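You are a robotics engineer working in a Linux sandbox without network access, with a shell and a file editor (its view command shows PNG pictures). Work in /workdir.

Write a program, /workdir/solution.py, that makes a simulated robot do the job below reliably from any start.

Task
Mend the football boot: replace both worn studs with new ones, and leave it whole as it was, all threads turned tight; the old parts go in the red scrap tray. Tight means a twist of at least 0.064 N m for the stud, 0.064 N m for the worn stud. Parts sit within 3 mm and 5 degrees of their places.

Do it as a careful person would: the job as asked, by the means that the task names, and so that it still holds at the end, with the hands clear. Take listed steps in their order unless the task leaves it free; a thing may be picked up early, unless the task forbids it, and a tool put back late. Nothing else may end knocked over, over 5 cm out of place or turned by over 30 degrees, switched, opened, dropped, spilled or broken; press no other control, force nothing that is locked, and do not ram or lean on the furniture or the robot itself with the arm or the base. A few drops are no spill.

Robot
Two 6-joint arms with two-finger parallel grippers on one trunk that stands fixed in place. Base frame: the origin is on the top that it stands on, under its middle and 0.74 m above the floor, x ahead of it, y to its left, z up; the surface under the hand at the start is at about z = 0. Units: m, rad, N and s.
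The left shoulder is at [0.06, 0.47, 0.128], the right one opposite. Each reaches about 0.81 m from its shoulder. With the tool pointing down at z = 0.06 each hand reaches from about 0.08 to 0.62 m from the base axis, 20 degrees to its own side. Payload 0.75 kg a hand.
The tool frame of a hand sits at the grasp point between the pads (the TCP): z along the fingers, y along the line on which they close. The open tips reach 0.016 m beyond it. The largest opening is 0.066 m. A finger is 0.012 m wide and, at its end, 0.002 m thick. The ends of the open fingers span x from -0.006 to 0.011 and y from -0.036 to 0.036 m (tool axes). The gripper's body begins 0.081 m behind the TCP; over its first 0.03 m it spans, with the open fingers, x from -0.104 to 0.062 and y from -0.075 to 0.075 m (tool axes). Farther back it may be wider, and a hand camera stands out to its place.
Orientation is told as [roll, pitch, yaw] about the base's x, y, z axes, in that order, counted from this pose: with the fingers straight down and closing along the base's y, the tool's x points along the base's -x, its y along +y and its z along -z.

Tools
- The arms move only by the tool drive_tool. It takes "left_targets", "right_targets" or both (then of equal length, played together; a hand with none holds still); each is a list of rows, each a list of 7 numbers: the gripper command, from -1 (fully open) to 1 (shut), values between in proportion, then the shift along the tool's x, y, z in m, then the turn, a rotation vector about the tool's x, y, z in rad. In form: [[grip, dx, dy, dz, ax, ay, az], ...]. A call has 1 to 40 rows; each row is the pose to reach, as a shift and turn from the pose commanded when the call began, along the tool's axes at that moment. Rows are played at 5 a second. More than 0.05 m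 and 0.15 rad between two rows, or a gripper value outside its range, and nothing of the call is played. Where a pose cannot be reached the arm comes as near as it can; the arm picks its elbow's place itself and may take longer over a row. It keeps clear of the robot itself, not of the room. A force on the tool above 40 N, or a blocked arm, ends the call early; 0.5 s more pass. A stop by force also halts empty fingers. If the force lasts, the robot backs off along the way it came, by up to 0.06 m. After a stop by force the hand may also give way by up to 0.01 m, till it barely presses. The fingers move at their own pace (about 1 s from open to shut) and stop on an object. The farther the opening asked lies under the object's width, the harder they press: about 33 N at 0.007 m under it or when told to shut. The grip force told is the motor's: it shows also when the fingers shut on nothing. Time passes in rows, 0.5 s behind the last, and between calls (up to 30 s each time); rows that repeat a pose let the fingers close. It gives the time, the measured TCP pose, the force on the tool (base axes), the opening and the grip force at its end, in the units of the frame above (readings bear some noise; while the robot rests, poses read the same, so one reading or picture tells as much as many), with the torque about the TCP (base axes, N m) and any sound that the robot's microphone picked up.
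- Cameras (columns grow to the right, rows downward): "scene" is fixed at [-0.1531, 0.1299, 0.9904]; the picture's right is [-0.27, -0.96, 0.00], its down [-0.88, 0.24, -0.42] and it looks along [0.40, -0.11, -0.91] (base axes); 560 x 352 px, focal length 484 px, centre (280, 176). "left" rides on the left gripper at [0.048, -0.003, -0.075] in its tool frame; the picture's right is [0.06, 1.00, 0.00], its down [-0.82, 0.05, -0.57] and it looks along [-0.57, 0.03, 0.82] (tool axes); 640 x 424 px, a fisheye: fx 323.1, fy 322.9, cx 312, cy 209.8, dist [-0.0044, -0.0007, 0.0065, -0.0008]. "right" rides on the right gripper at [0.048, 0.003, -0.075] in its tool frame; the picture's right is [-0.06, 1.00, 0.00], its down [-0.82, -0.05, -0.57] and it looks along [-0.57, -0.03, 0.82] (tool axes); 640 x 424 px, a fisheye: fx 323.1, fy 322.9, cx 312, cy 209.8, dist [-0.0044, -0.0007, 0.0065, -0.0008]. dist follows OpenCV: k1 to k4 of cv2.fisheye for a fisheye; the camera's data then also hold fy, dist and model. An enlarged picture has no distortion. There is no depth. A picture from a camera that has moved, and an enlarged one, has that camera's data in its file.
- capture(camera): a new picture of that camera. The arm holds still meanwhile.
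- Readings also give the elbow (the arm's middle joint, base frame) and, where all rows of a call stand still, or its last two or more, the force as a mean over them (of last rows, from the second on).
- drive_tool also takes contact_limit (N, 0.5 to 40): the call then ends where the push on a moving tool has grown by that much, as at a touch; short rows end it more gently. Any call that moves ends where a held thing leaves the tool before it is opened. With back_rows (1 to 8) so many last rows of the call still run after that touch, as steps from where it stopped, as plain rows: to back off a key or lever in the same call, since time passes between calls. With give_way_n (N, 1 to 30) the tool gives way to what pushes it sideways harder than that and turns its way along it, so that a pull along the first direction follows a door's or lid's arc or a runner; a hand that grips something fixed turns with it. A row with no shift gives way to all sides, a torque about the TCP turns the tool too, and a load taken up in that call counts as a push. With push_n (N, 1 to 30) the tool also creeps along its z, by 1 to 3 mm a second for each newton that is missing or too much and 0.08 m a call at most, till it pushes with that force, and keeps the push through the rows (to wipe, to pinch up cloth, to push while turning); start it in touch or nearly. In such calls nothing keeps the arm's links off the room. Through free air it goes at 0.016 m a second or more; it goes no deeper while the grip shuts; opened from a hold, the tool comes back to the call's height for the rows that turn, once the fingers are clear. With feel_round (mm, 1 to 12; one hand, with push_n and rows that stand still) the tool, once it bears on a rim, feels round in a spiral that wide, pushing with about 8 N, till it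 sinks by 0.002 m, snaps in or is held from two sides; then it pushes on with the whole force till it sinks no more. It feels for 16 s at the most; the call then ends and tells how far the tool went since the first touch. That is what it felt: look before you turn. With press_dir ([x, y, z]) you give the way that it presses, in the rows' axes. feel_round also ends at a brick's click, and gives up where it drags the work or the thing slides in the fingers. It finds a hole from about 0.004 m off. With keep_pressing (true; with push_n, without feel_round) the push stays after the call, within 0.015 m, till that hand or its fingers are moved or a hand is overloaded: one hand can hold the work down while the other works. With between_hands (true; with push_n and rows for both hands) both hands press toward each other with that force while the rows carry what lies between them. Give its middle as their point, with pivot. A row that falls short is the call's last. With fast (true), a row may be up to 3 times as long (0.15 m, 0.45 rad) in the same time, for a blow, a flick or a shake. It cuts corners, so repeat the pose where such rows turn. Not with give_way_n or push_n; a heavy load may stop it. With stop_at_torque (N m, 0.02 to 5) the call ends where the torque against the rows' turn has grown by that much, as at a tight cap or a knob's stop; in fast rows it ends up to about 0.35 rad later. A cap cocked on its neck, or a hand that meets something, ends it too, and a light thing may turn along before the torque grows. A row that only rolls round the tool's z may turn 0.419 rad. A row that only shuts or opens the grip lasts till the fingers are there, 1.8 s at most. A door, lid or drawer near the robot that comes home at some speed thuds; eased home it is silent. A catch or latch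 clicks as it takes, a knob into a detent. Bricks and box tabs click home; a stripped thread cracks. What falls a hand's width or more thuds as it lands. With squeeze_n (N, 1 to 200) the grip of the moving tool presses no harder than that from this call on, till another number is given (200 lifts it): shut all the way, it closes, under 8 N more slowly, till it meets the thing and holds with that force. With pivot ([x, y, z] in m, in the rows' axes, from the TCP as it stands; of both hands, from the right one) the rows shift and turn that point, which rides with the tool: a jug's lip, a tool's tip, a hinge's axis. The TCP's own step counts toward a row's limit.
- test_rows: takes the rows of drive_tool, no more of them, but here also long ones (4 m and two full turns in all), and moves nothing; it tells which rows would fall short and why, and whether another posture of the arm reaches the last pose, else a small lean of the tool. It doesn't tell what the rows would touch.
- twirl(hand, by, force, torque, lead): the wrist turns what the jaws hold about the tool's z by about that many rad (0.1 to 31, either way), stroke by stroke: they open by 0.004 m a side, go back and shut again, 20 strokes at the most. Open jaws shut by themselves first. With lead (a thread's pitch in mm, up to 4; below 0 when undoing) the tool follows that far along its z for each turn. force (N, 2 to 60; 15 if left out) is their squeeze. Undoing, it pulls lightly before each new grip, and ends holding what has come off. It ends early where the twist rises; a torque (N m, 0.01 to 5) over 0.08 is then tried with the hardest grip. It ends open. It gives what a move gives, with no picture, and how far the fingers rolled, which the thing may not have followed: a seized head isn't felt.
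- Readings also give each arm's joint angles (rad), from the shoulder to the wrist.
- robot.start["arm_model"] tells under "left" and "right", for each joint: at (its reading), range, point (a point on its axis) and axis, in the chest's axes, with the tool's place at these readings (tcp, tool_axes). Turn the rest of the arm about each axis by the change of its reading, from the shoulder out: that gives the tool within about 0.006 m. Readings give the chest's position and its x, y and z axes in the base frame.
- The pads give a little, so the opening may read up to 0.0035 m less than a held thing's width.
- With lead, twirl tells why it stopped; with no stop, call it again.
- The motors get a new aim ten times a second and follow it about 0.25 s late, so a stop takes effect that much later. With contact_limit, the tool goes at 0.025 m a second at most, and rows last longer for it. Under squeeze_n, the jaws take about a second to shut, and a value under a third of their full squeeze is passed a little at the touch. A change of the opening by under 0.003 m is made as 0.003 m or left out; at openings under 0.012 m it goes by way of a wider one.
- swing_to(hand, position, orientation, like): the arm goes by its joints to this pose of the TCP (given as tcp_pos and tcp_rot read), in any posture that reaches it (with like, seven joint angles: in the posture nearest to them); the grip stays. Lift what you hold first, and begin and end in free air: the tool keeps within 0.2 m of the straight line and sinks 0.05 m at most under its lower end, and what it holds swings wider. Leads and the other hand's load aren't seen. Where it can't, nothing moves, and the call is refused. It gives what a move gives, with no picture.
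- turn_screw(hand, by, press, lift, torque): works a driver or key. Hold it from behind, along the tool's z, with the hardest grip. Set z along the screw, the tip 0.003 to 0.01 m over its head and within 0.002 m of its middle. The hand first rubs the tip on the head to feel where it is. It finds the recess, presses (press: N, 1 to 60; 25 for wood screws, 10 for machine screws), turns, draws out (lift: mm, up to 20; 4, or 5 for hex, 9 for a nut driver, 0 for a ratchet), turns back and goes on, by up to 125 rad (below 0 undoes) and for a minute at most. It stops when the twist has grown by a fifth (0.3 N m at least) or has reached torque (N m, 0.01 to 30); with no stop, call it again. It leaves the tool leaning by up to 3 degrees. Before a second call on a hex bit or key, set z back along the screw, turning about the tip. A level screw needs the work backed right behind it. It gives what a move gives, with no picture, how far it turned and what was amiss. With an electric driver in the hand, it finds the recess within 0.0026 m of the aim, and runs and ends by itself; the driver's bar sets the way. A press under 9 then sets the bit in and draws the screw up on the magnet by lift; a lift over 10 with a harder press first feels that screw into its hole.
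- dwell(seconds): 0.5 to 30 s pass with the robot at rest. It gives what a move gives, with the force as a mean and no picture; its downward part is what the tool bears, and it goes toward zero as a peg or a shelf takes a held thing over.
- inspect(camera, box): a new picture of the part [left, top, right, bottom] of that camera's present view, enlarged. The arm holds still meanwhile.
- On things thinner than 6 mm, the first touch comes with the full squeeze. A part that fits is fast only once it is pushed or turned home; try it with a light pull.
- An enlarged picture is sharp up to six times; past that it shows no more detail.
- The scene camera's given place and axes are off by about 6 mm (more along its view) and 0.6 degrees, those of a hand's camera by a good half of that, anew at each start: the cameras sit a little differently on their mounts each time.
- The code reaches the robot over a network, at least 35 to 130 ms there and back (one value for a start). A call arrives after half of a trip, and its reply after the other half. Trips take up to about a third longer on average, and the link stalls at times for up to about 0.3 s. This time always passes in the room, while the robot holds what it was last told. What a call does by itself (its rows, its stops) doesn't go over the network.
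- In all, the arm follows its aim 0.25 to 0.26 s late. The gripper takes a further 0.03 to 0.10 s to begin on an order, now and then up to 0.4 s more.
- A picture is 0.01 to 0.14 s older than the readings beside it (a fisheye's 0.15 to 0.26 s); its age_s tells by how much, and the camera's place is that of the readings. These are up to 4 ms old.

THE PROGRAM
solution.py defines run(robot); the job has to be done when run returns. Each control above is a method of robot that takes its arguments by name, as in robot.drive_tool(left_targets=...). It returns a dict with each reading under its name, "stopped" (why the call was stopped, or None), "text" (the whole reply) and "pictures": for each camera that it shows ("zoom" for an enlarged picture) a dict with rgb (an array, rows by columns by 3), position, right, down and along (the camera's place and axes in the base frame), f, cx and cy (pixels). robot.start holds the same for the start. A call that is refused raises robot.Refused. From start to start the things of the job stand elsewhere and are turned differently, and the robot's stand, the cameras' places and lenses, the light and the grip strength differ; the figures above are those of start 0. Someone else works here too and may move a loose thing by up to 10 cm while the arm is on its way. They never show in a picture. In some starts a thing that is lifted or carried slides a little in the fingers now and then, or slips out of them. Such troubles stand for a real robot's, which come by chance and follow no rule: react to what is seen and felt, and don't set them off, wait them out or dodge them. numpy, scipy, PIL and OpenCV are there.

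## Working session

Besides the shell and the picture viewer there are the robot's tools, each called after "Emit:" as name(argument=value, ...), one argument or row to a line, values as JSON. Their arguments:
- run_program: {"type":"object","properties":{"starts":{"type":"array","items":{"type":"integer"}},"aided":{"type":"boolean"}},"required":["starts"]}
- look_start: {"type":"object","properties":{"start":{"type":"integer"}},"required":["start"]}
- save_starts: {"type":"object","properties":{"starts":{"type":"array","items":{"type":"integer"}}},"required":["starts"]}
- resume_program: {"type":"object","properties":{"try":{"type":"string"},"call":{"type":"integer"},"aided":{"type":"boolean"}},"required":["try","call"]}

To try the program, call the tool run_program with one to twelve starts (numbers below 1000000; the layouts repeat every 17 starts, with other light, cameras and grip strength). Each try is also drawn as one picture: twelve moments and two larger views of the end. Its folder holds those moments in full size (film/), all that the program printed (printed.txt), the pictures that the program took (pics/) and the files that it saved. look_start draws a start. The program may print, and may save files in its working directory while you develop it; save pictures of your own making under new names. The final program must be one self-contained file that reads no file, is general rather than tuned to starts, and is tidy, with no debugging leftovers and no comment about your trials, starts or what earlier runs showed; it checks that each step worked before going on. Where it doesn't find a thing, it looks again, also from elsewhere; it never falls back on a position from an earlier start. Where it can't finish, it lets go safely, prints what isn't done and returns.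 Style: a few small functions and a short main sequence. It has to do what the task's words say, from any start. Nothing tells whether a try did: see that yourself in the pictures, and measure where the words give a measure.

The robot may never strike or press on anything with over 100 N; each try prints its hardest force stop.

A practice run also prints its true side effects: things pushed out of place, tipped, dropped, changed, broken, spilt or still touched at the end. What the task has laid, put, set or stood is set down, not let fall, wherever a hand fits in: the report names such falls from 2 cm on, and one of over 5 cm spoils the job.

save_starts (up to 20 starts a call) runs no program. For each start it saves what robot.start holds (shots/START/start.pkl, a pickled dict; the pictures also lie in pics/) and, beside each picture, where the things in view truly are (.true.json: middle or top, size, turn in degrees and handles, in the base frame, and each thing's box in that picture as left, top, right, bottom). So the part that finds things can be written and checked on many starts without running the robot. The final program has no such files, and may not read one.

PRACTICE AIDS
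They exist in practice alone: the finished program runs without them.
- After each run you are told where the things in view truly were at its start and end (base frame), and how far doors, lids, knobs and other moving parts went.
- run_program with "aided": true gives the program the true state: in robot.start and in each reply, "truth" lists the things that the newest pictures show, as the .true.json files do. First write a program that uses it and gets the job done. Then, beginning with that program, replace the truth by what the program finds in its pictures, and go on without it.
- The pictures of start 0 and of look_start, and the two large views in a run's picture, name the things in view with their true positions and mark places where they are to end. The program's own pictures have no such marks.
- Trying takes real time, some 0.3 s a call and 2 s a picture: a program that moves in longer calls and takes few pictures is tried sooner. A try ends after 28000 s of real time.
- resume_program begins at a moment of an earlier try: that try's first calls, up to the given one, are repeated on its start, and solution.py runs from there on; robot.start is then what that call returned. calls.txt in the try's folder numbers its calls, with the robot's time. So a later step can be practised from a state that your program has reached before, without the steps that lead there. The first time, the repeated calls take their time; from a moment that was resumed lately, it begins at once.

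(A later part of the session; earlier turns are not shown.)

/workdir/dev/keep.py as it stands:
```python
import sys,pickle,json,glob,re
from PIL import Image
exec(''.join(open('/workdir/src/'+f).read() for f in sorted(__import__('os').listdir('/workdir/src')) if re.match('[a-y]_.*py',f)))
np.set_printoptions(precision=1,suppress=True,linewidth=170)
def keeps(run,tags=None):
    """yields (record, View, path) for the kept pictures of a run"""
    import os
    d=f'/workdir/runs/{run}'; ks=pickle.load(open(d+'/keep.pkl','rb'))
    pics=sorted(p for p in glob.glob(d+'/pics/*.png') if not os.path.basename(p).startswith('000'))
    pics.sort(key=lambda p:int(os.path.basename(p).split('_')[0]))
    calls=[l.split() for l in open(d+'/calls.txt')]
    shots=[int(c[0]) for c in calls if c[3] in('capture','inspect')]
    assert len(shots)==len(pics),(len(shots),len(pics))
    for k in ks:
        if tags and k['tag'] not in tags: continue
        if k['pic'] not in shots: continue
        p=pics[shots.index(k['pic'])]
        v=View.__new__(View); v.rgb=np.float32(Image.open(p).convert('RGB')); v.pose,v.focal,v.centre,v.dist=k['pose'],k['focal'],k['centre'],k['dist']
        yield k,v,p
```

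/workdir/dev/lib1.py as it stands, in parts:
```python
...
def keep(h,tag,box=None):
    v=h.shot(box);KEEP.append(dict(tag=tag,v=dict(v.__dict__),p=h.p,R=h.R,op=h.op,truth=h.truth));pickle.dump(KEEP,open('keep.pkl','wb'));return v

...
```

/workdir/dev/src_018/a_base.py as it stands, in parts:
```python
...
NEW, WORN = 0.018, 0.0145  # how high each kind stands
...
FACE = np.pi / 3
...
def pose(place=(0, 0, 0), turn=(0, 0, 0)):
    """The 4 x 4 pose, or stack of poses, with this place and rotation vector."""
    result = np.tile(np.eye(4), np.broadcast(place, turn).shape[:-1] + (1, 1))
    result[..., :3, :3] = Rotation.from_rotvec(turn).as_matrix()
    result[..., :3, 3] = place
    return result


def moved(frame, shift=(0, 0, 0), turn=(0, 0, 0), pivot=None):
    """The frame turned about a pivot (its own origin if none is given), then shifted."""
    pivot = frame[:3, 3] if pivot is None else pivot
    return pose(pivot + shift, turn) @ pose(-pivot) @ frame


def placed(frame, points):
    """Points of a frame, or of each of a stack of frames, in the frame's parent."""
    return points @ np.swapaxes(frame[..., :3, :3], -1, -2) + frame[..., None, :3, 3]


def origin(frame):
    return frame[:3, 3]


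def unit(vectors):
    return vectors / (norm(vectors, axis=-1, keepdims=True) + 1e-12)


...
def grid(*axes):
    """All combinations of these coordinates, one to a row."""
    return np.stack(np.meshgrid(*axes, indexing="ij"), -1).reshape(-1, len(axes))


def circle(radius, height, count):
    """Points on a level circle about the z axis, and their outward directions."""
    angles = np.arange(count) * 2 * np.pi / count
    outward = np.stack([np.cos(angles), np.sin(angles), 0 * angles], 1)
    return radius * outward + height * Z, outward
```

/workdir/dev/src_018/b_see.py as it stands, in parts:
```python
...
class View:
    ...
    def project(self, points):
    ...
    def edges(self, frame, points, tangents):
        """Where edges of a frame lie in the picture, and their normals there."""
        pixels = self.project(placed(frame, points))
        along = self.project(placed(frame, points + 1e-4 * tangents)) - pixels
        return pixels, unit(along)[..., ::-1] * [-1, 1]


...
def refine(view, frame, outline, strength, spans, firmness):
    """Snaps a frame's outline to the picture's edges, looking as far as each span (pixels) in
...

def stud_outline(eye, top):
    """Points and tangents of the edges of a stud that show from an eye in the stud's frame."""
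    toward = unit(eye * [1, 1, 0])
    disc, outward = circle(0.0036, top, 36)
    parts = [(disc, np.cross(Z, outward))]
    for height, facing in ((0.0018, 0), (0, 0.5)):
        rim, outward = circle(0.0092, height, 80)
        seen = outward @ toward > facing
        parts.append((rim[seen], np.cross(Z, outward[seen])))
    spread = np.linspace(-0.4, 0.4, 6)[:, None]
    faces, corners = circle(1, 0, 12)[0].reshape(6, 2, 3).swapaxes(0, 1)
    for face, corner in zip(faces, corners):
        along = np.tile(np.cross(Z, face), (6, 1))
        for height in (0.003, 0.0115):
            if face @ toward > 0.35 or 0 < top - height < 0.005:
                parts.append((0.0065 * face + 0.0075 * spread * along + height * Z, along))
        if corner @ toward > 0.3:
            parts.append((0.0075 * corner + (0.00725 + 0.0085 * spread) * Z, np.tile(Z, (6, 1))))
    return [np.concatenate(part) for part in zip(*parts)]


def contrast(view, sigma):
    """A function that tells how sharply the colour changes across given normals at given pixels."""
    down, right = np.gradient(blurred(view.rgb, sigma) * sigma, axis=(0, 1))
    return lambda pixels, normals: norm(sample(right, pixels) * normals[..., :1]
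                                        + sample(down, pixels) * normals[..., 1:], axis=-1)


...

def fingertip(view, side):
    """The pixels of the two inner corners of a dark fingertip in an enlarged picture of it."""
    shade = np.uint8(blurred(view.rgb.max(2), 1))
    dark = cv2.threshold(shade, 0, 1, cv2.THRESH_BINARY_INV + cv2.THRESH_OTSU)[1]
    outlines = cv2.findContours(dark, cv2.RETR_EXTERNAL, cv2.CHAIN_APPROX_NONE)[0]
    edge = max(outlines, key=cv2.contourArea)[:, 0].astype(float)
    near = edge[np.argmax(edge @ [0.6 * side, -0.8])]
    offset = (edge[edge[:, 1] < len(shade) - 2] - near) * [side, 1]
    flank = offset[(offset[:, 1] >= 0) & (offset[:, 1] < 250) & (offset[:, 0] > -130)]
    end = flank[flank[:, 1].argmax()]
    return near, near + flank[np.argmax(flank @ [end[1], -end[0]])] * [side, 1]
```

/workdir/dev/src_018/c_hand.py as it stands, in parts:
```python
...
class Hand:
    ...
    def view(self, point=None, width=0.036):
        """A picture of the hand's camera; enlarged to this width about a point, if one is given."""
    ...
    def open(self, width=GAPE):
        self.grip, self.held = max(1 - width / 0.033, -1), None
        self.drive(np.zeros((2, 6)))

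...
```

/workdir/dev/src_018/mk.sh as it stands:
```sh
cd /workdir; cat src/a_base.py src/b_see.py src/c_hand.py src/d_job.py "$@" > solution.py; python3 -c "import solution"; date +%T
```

View /workdir/dev/t.png

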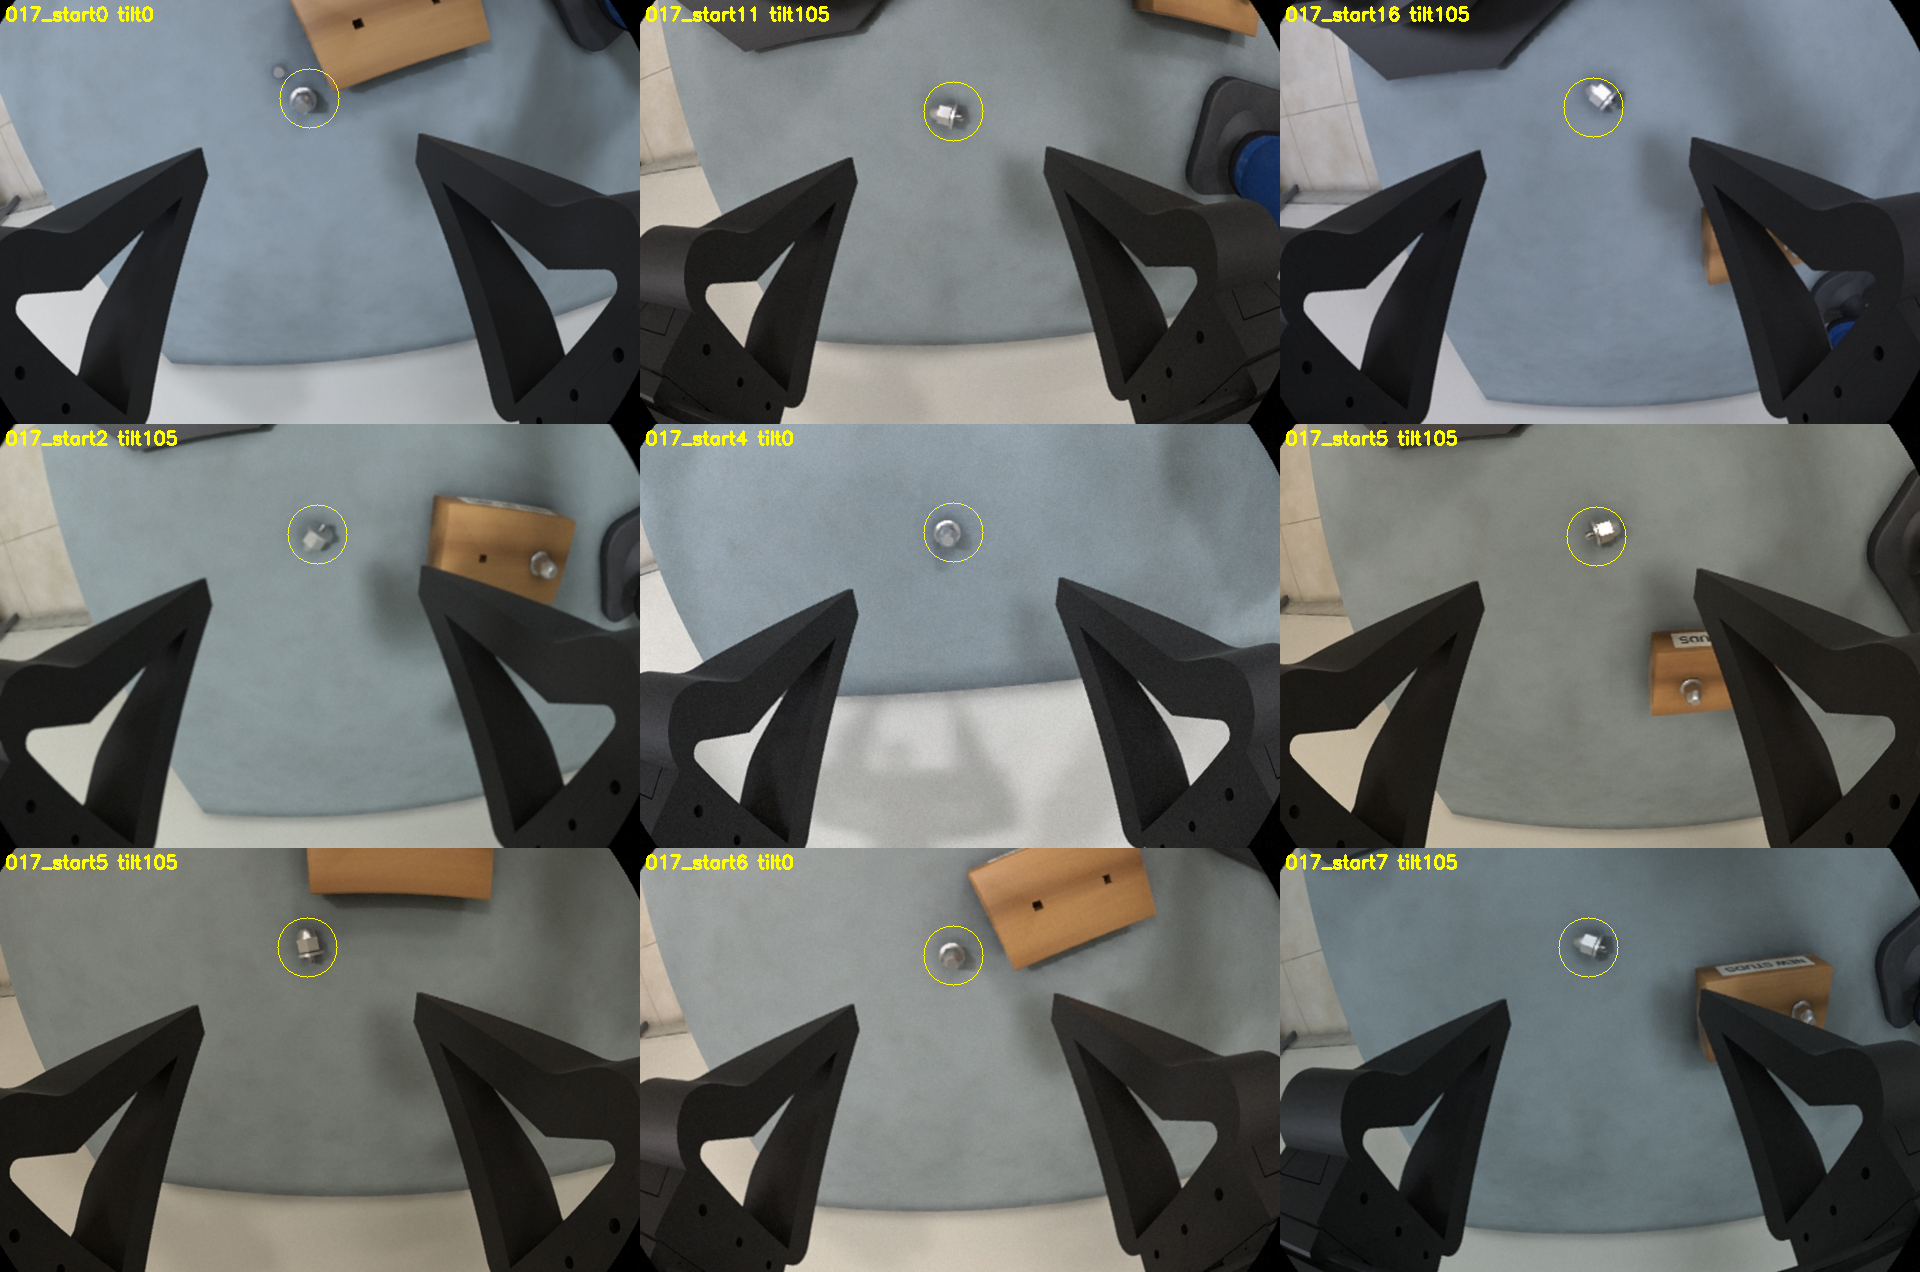

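View /workdir/dev/t2.png

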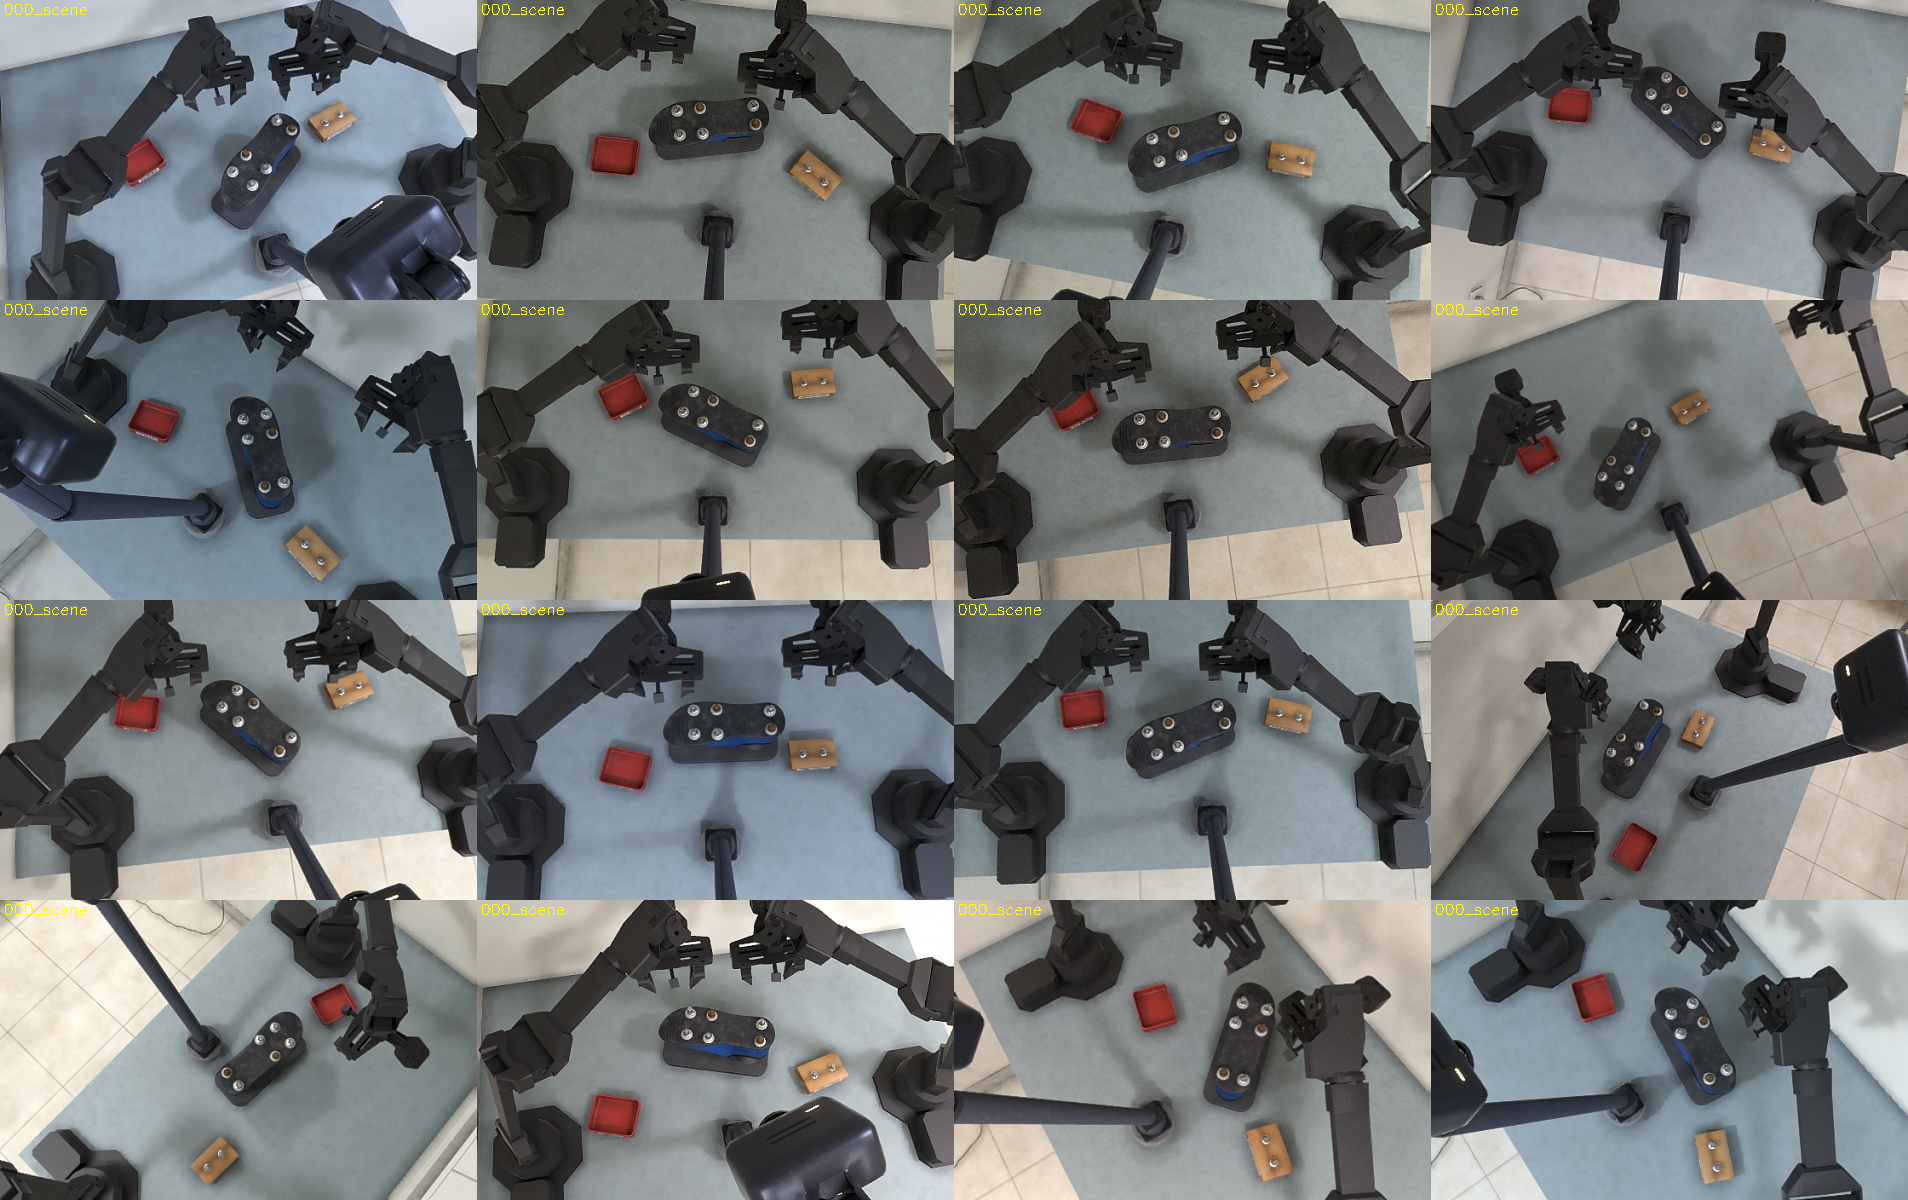

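```bash
cd /workdir && cat > /tmp/p.py <<'E'
exec(open('/workdir/dev/keep.py').read())
ims=[]
for r in sorted(glob.glob('/workdir/runs/017_*')):
    r=r.split('/')[-1]
    for k,v,p in keeps(r,['strayz']):
        t=k['truth']; im=np.uint8(v.rgb[...,::-1]).copy(); s=im.shape
        im=cv2.resize(im,(320,320),interpolation=cv2.INTER_AREA); cv2.putText(im,f"{r[4:]} t{t['tilt']} {s[0]}",(5,15),0,0.5,(0,255,255),1)
        ims.append(im)
print(len(ims),t); ims+=[ims[0]*0]*(-len(ims)%6)
cv2.imwrite('/workdir/dev/t.png',np.vstack([np.hstack(ims[i:i+6]) for i in range(0,len(ims),6)]))
E
python3 /tmp/p.py
```

```text
25 {'name': 'stud', 'centre': [0.257, -0.313, 0.008], 'size': [0.018, 0.018, 0.023], 'yaw': 136.0, 'tilt': 105, 'foot_top_z': [-0.007, 0.023]}
```

View /workdir/dev/t.png

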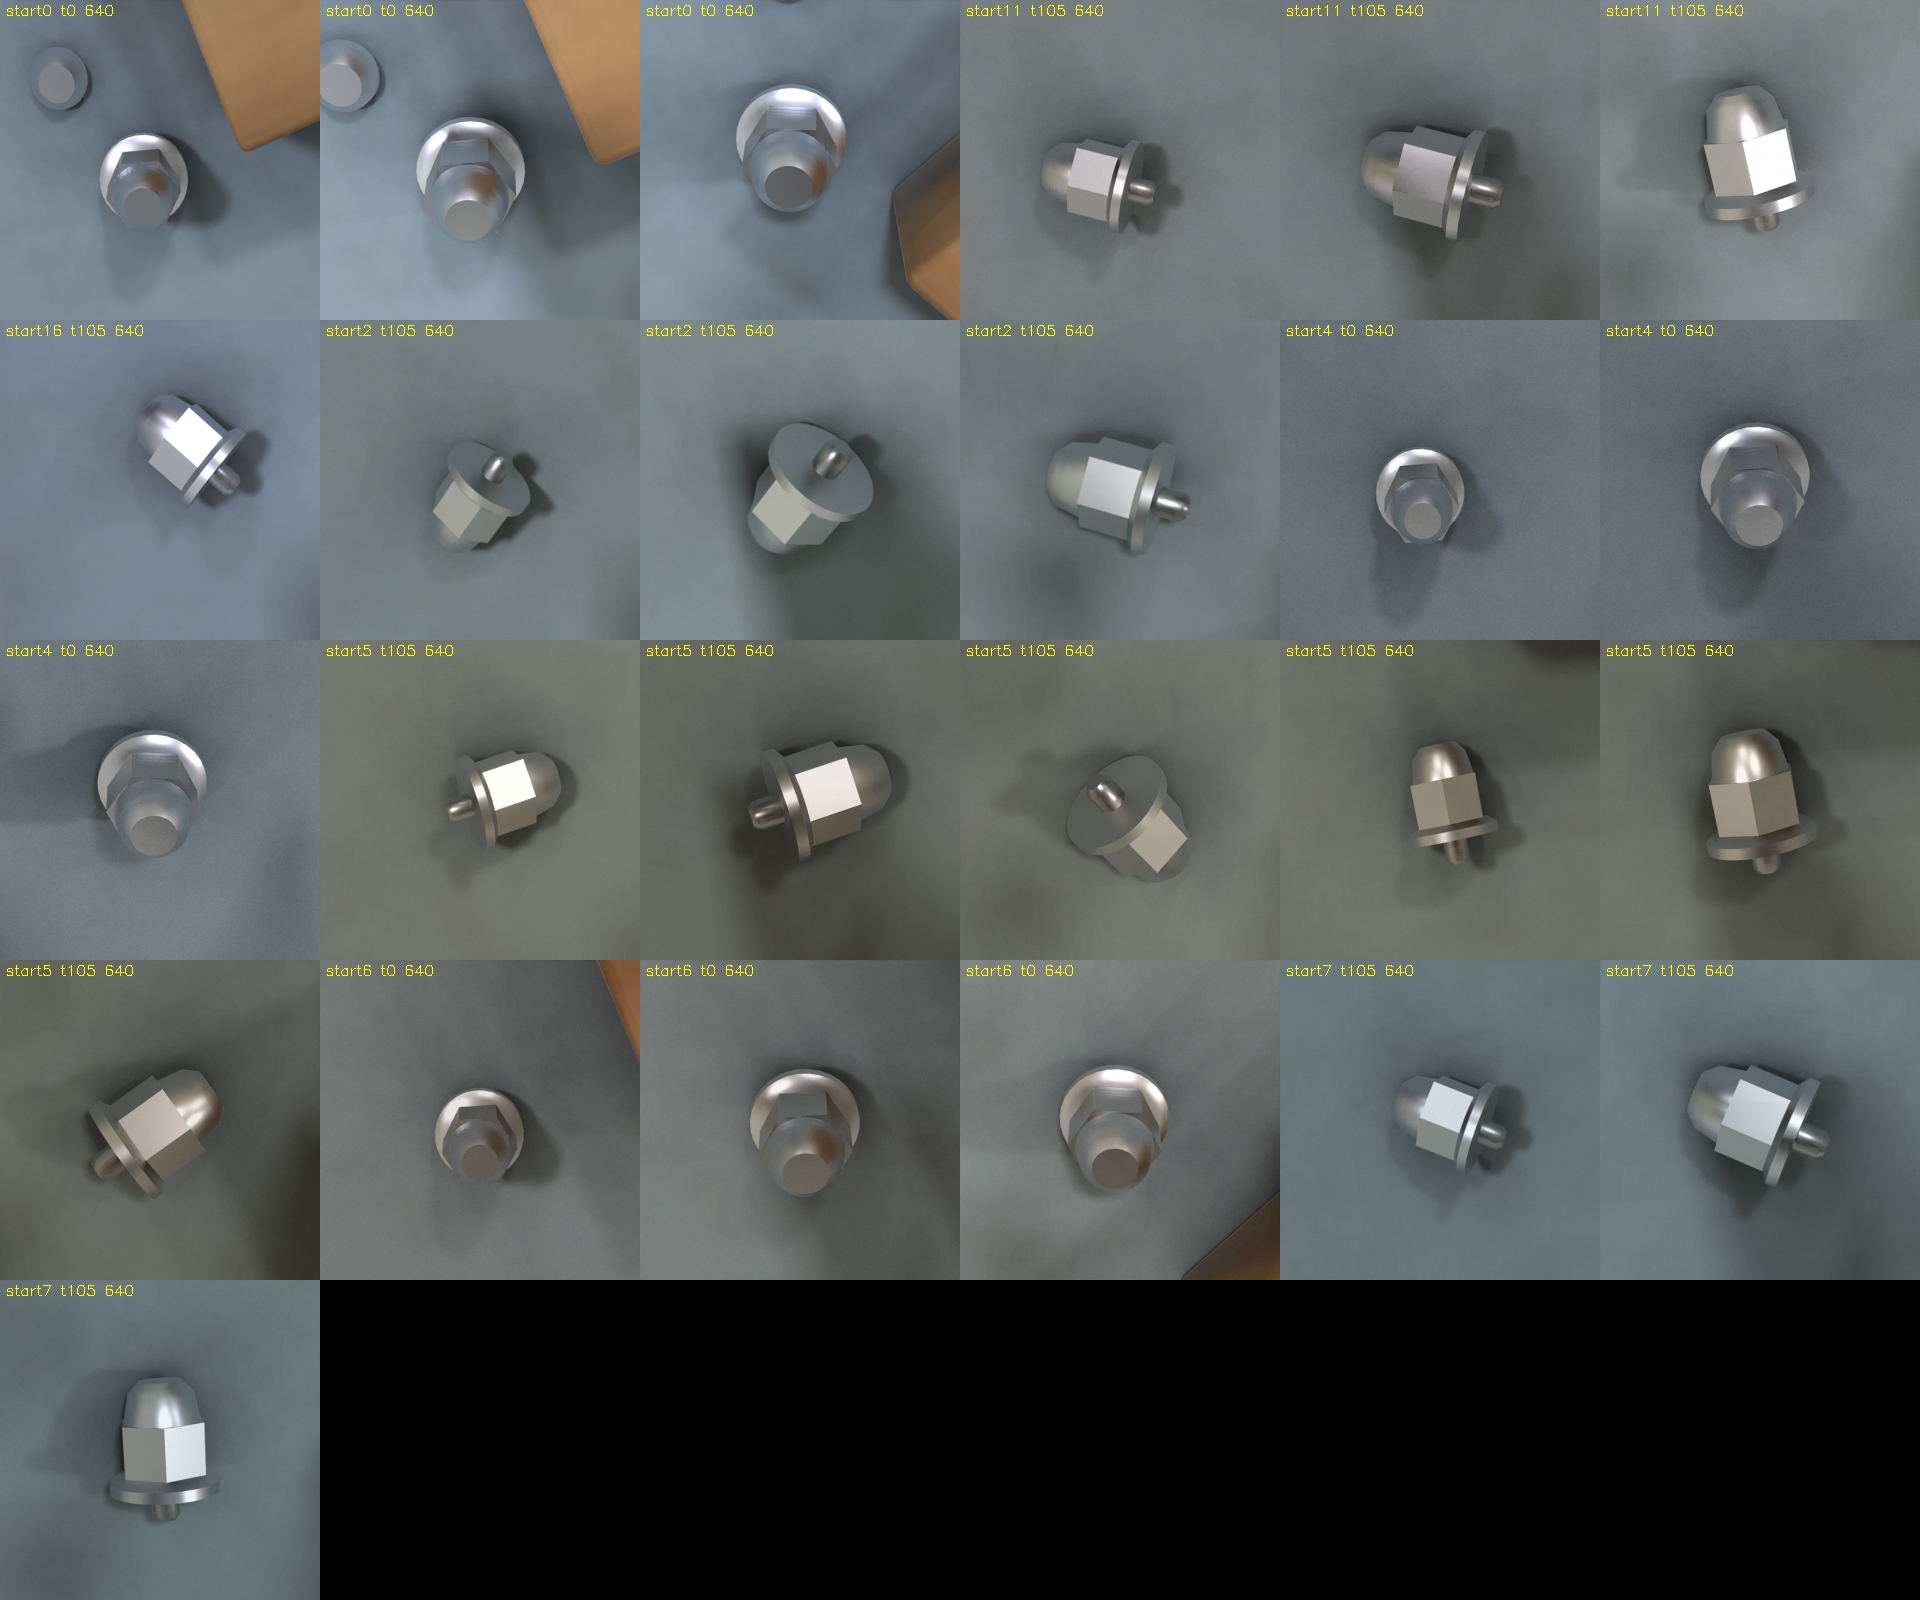

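```bash
cd /workdir && python3 - <<'E'
import re
s=open('src/b_see.py').read()
old=s[s.index("def stud_outline"):s.index("def contrast")]
new='''def stud_outline(eye, top):
    """Points and tangents of the edges of a stud that show from an eye in the stud's frame."""
    toward, above = unit(eye * [1, 1, 0]), unit(eye)[2]
    parts = []
    for radius, height, count, facing in ((0.0036, top, 36, -2 if above > 0.3 else -4 * above),
                                          (0.0092, 0.0018, 80, 0), (0.0092, 0, 80, min(0.5, 2 * above))):
        rim, outward = circle(radius, height, count)
        seen = outward @ toward > facing
        parts.append((rim[seen], np.cross(Z, outward[seen])))
    spread = np.linspace(-0.4, 0.4, 6)[:, None]
    faces, corners = circle(1, 0, 12)[0].reshape(6, 2, 3).swapaxes(0, 1)
    for face, corner in zip(faces, corners):
        along = np.tile(np.cross(Z, face), (6, 1))
        for height in (0.003, 0.0115) if above > -0.4 else (0.0115,):
            if face @ toward > 0.35 or (0 < top - height < 0.005 and above > 0.3):
                parts.append((0.0065 * face + 0.0075 * spread * along + height * Z, along))
        if corner @ toward > (0.3 if above > 0.3 else -0.4):
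            parts.append((0.0075 * corner + (0.00725 + 0.0085 * spread) * Z, np.tile(Z, (6, 1))))
    return [np.concatenate(part) for part in zip(*parts)]


'''
s=s.replace(old,new)
s=s.replace('''def fingertip(view, side):''','''def fit_fallen(view, studs, top, reach):
    """A stud's frame, given the ways that it might lie and how far off they may be."""
    strength, across = contrast(view, 4), np.linspace(-reach, reach, 31)
    shifts = grid(across, across) @ view.pose[:3, :2].T
    guesses, scores = [], []
    for stud in studs:
        points, tangents = stud_outline(origin(inv(stud) @ view.pose), top)
        pixels = view.project(placed(stud, points[::2]) + shifts[:, None])
        score = np.sqrt(strength(pixels, view.edges(stud, points[::2], tangents[::2])[1])).mean(1)
        guesses.append(moved(stud, shifts[score.argmax()]))
        scores.append(score.max())
    return np.array(guesses)[np.argsort(scores)[::-1]], np.sort(scores)[::-1]


def fingertip(view, side):''')
open('src/b_see.py','w').write(s)
E
cat > dev/tf.py <<'E'
exec(open('/workdir/dev/keep.py').read())
import time
def rests(place):
    return np.array([pose(place, yaw*Z) @ pose(turn=lean*Y) @ pose(-0.0065*Z, spin*Z) for lean,yaws in ((0,1),(0.6,24),(1.83,36)) for yaw in np.arange(yaws)*2*np.pi/yaws for spin in np.arange(3)*FACE/3])
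def draw(im,v,T,top,col):
    for q in v.project(placed(T,stud_outline(origin(inv(T)@v.pose),top)[0])): cv2.circle(im,tuple(int(round(x)) for x in q),2,col,-1)
def one(a):
    r,k,v=a; t=k['truth']; im=np.uint8(v.rgb[...,::-1]).copy(); t0=time.time()
    G,S=fit_fallen(v,rests(np.array(t['centre'])),NEW,0.009); t1=time.time()
    res=[]
    for g in G[:6]:
        f,_,m=refine(v,g,lambda fr:stud_outline(origin(inv(fr)@v.pose),NEW),contrast(v,1.3),(12,7,4,3,3),2)
        res.append((m.mean(),f))
    b=int(np.argmax([x[0] for x in res])); f=res[b][1]
    draw(im,v,G[0],NEW,(0,0,255)); draw(im,v,f,NEW,(0,255,0))
    txt=f"{r} true {t['tilt']} scores {S[:6]} tilts {np.degrees(np.arccos(G[:6,2,2]))} shares {np.array([x[0] for x in res])*100} -> {b} tilt {np.degrees(np.arccos(f[2,2])):.0f} err {(origin(f@pose(0.0065*Z))-t['centre'])*1e3} {t1-t0:.1f}s"
    return txt,cv2.resize(im,(320,320),interpolation=cv2.INTER_AREA)
A=[(r.split('/')[-1],k,v) for r in sorted(glob.glob('/workdir/runs/017_*')) for k,v,p in keeps(r.split('/')[-1],['strayz'])]
from multiprocessing import Pool
cv2.setNumThreads(1)
out=Pool(4).map(one,A); print(*[o[0] for o in out],sep='\n'); ims=[o[1] for o in out]; ims+=[ims[0]*0]*(-len(ims)%7)
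cv2.imwrite('/workdir/dev/t.png',np.vstack([np.hstack(ims[i:i+7]) for i in range(0,len(ims),7)]))
E
nproc; OMP_NUM_THREADS=1 python3 dev/tf.py
```

```text
2
017_start0 true 0 scores [5.8 5.6 5.5 4.2 4.1 4. ] tilts [ 0.   0.   0.  34.4 34.4 34.4] shares [70.9 56.8 70.9 22.8 22.5 20. ] -> 0 tilt 1 err [ 2.7 -4.4 -0.1] 4.9s
017_start0 true 0 scores [4.7 4.7 4.6 3.7 3.6 3.6] tilts [ 0.   0.   0.  34.4 34.4 34.4] shares [91.4 91.4 70.2 20.7 22.1 19.3] -> 0 tilt 1 err [ 2.8 -2.8 -0.6] 4.8s
017_start0 true 0 scores [5.4 5.4 5.3 4.1 4.  4. ] tilts [ 0.   0.   0.  34.4 34.4 34.4] shares [38.8 40.  85.4 26.  25.5 27.6] -> 2 tilt 1 err [-0.1 -2.7 -0.3] 5.6s
017_start11 true 105 scores [4.6 4.2 4.2 4.  3.9 3.8] tilts [104.9 104.9 104.9 104.9 104.9 104.9] shares [80.8 67.8 66.4 57.9 44.9 22.4] -> 0 tilt 104 err [ 1.2 -5.   0.5] 4.8s
017_start11 true 105 scores [4.  3.9 3.9 3.4 3.3 3.2] tilts [104.9 104.9 104.9 104.9 104.9 104.9] shares [75.5 68.6 76.1 37.4 42.5 18.3] -> 2 tilt 104 err [ 1.3 -1.8  0.4] 5.5s
017_start11 true 105 scores [4.3 4.2 4.1 4.  3.9 3.9] tilts [104.9  34.4 104.9  34.4  34.4 104.9] shares [84.1 22.1 84.1 20.1 19.9 84.8] -> 5 tilt 104 err [ 1.1 -1.6 -0.3] 5.2s
017_start16 true 105 scores [5.1 4.9 4.8 4.2 4.1 4.1] tilts [104.9 104.9 104.9  34.4 104.9  34.4] shares [79.6 79.6 63.7 17.2 16.  16.7] -> 0 tilt 105 err [-7.7  6.2 -1. ] 5.2s
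017_start2 true 105 scores [3.3 3.2 3.2 3.1 3.1 3.1] tilts [104.9 104.9 104.9 104.9 104.9  34.4] shares [83.6 16.9 83.6 18.8 23.8 22.3] -> 0 tilt 104 err [ 0.8 -1.3  0.9] 4.8s
017_start2 true 105 scores [3.7 3.6 3.5 3.4 3.3 3.3] tilts [104.9 104.9 104.9 104.9  34.4 104.9] shares [86.4 86.4 72.7 86.4 20.5 74. ] -> 0 tilt 105 err [0.6 0.1 0.5] 5.5s
017_start2 true 105 scores [3.5 3.4 3.3 3.3 3.3 3.3] tilts [ 34.4  34.4  34.4 104.9  34.4  34.4] shares [18.1 21.6 17.9 66.7 15.2 21.6] -> 3 tilt 105 err [-0.6  0.   0.2] 5.9s
017_start4 true 0 scores [5.2 5.2 5.2 4.  3.9 3.9] tilts [ 0.   0.   0.  34.4 34.4 34.4] shares [52.4 68.9 53.2 22.5 29.2 27.8] -> 1 tilt 2 err [ 2.4 -4.6 -1.1] 4.7s
017_start4 true 0 scores [4.5 4.5 4.5 3.6 3.6 3.6] tilts [ 0.   0.   0.  34.4 34.4 34.4] shares [74.8 73.9 86.1 23.4 23.2 20.7] -> 2 tilt 2 err [ 1.6 -0.8 -1.8] 5.8s
017_start4 true 0 scores [4.9 4.9 4.9 3.7 3.7 3.7] tilts [ 0.   0.   0.  34.4 34.4 34.4] shares [90.7 72.7 71.  27.3 27.2 26.2] -> 0 tilt 2 err [ 1.2 -1.5 -2.5] 5.5s
017_start5 true 105 scores [4.3 4.1 4.1 4.  3.9 3.9] tilts [104.9  34.4 104.9 104.9  34.4 104.9] shares [78.1 18.7 78.1 20.7 20.7 22.4] -> 0 tilt 105 err [-3.5  4.1  0.2] 5.2s
017_start5 true 105 scores [4.1 4.1 4.1 3.9 3.9 3.7] tilts [104.9 104.9 104.9  34.4  34.4  34.4] shares [74.2 74.2 74.7 17.9 17.3 15.2] -> 2 tilt 106 err [-2.3  2.9 -0.1] 5.1s
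017_start5 true 105 scores [2.8 2.8 2.8 2.7 2.7 2.7] tilts [ 34.4  34.4 104.9 104.9 104.9 104.9] shares [19.4 16.  22.4 18.9 82.1 20.5] -> 4 tilt 105 err [ 0.2  2.9 -0.2] 5.2s
017_start5 true 105 scores [4.4 4.3 3.9 3.7 3.7 3.7] tilts [104.9 104.9 104.9 104.9 104.9 104.9] shares [89.2 89.2 89.2 21.  19.9 19.6] -> 0 tilt 105 err [-1.3  0.9  0. ] 5.1s
017_start5 true 105 scores [3.8 3.7 3.7 3.5 3.5 3.4] tilts [104.9 104.9 104.9 104.9 104.9 104.9] shares [85.3 85.3 85.3 19.7 85.3 17.9] -> 0 tilt 105 err [-0.5 -1.2 -0.2] 5.1s
017_start5 true 105 scores [3.8 3.6 3.6 3.6 3.6 3.6] tilts [104.9 104.9 104.9  34.4 104.9 104.9] shares [84.7 84.7 84.7 24.5 22.2 21.2] -> 0 tilt 105 err [ 2.  -0.5 -0.4] 5.7s
017_start6 true 0 scores [5.2 5.  4.9 3.8 3.8 3.7] tilts [ 0.   0.   0.  34.4 34.4 34.4] shares [73.3 53.8 53.1 28.3 26.9 24.8] -> 0 tilt 0 err [ 1.8 -1.1 -0.2] 4.8s
017_start6 true 0 scores [4.4 4.4 4.4 3.3 3.3 3.3] tilts [ 0.   0.   0.  34.4 34.4 34.4] shares [88.  73.2 74.1 19.9 22.2 20.1] -> 0 tilt 0 err [ 2.   0.3 -0.6] 5.5s
017_start6 true 0 scores [4.7 4.7 4.7 3.7 3.6 3.6] tilts [ 0.   0.   0.  34.4 34.4 34.4] shares [69.7 82.7 69.1 21.4 24.  27.8] -> 1 tilt 1 err [ 2.2 -0.4 -1.1] 5.2s
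017_start7 true 105 scores [5.  4.5 4.4 4.1 4.  4. ] tilts [104.9 104.9 104.9  34.4 104.9 104.9] shares [81.  81.  65.1 23.4 37.1 16.2] -> 0 tilt 105 err [-2.8  1.6  0.5] 5.3s
017_start7 true 105 scores [4.8 4.8 4.5 3.6 3.6 3.6] tilts [104.9 104.9 104.9  34.4  34.4  34.4] shares [78.5 71.3 72.  18.  16.7 17.2] -> 0 tilt 106 err [-1.5  0.2  0. ] 5.1s
017_start7 true 105 scores [4.1 4.1 3.9 3.8 3.7 3.6] tilts [104.9 104.9 104.9  34.4  34.4  34.4] shares [83.8 83.8 68.9 22.  22.9 19.3] -> 0 tilt 105 err [-0.2  0.2 -0.1] 3.1s
```

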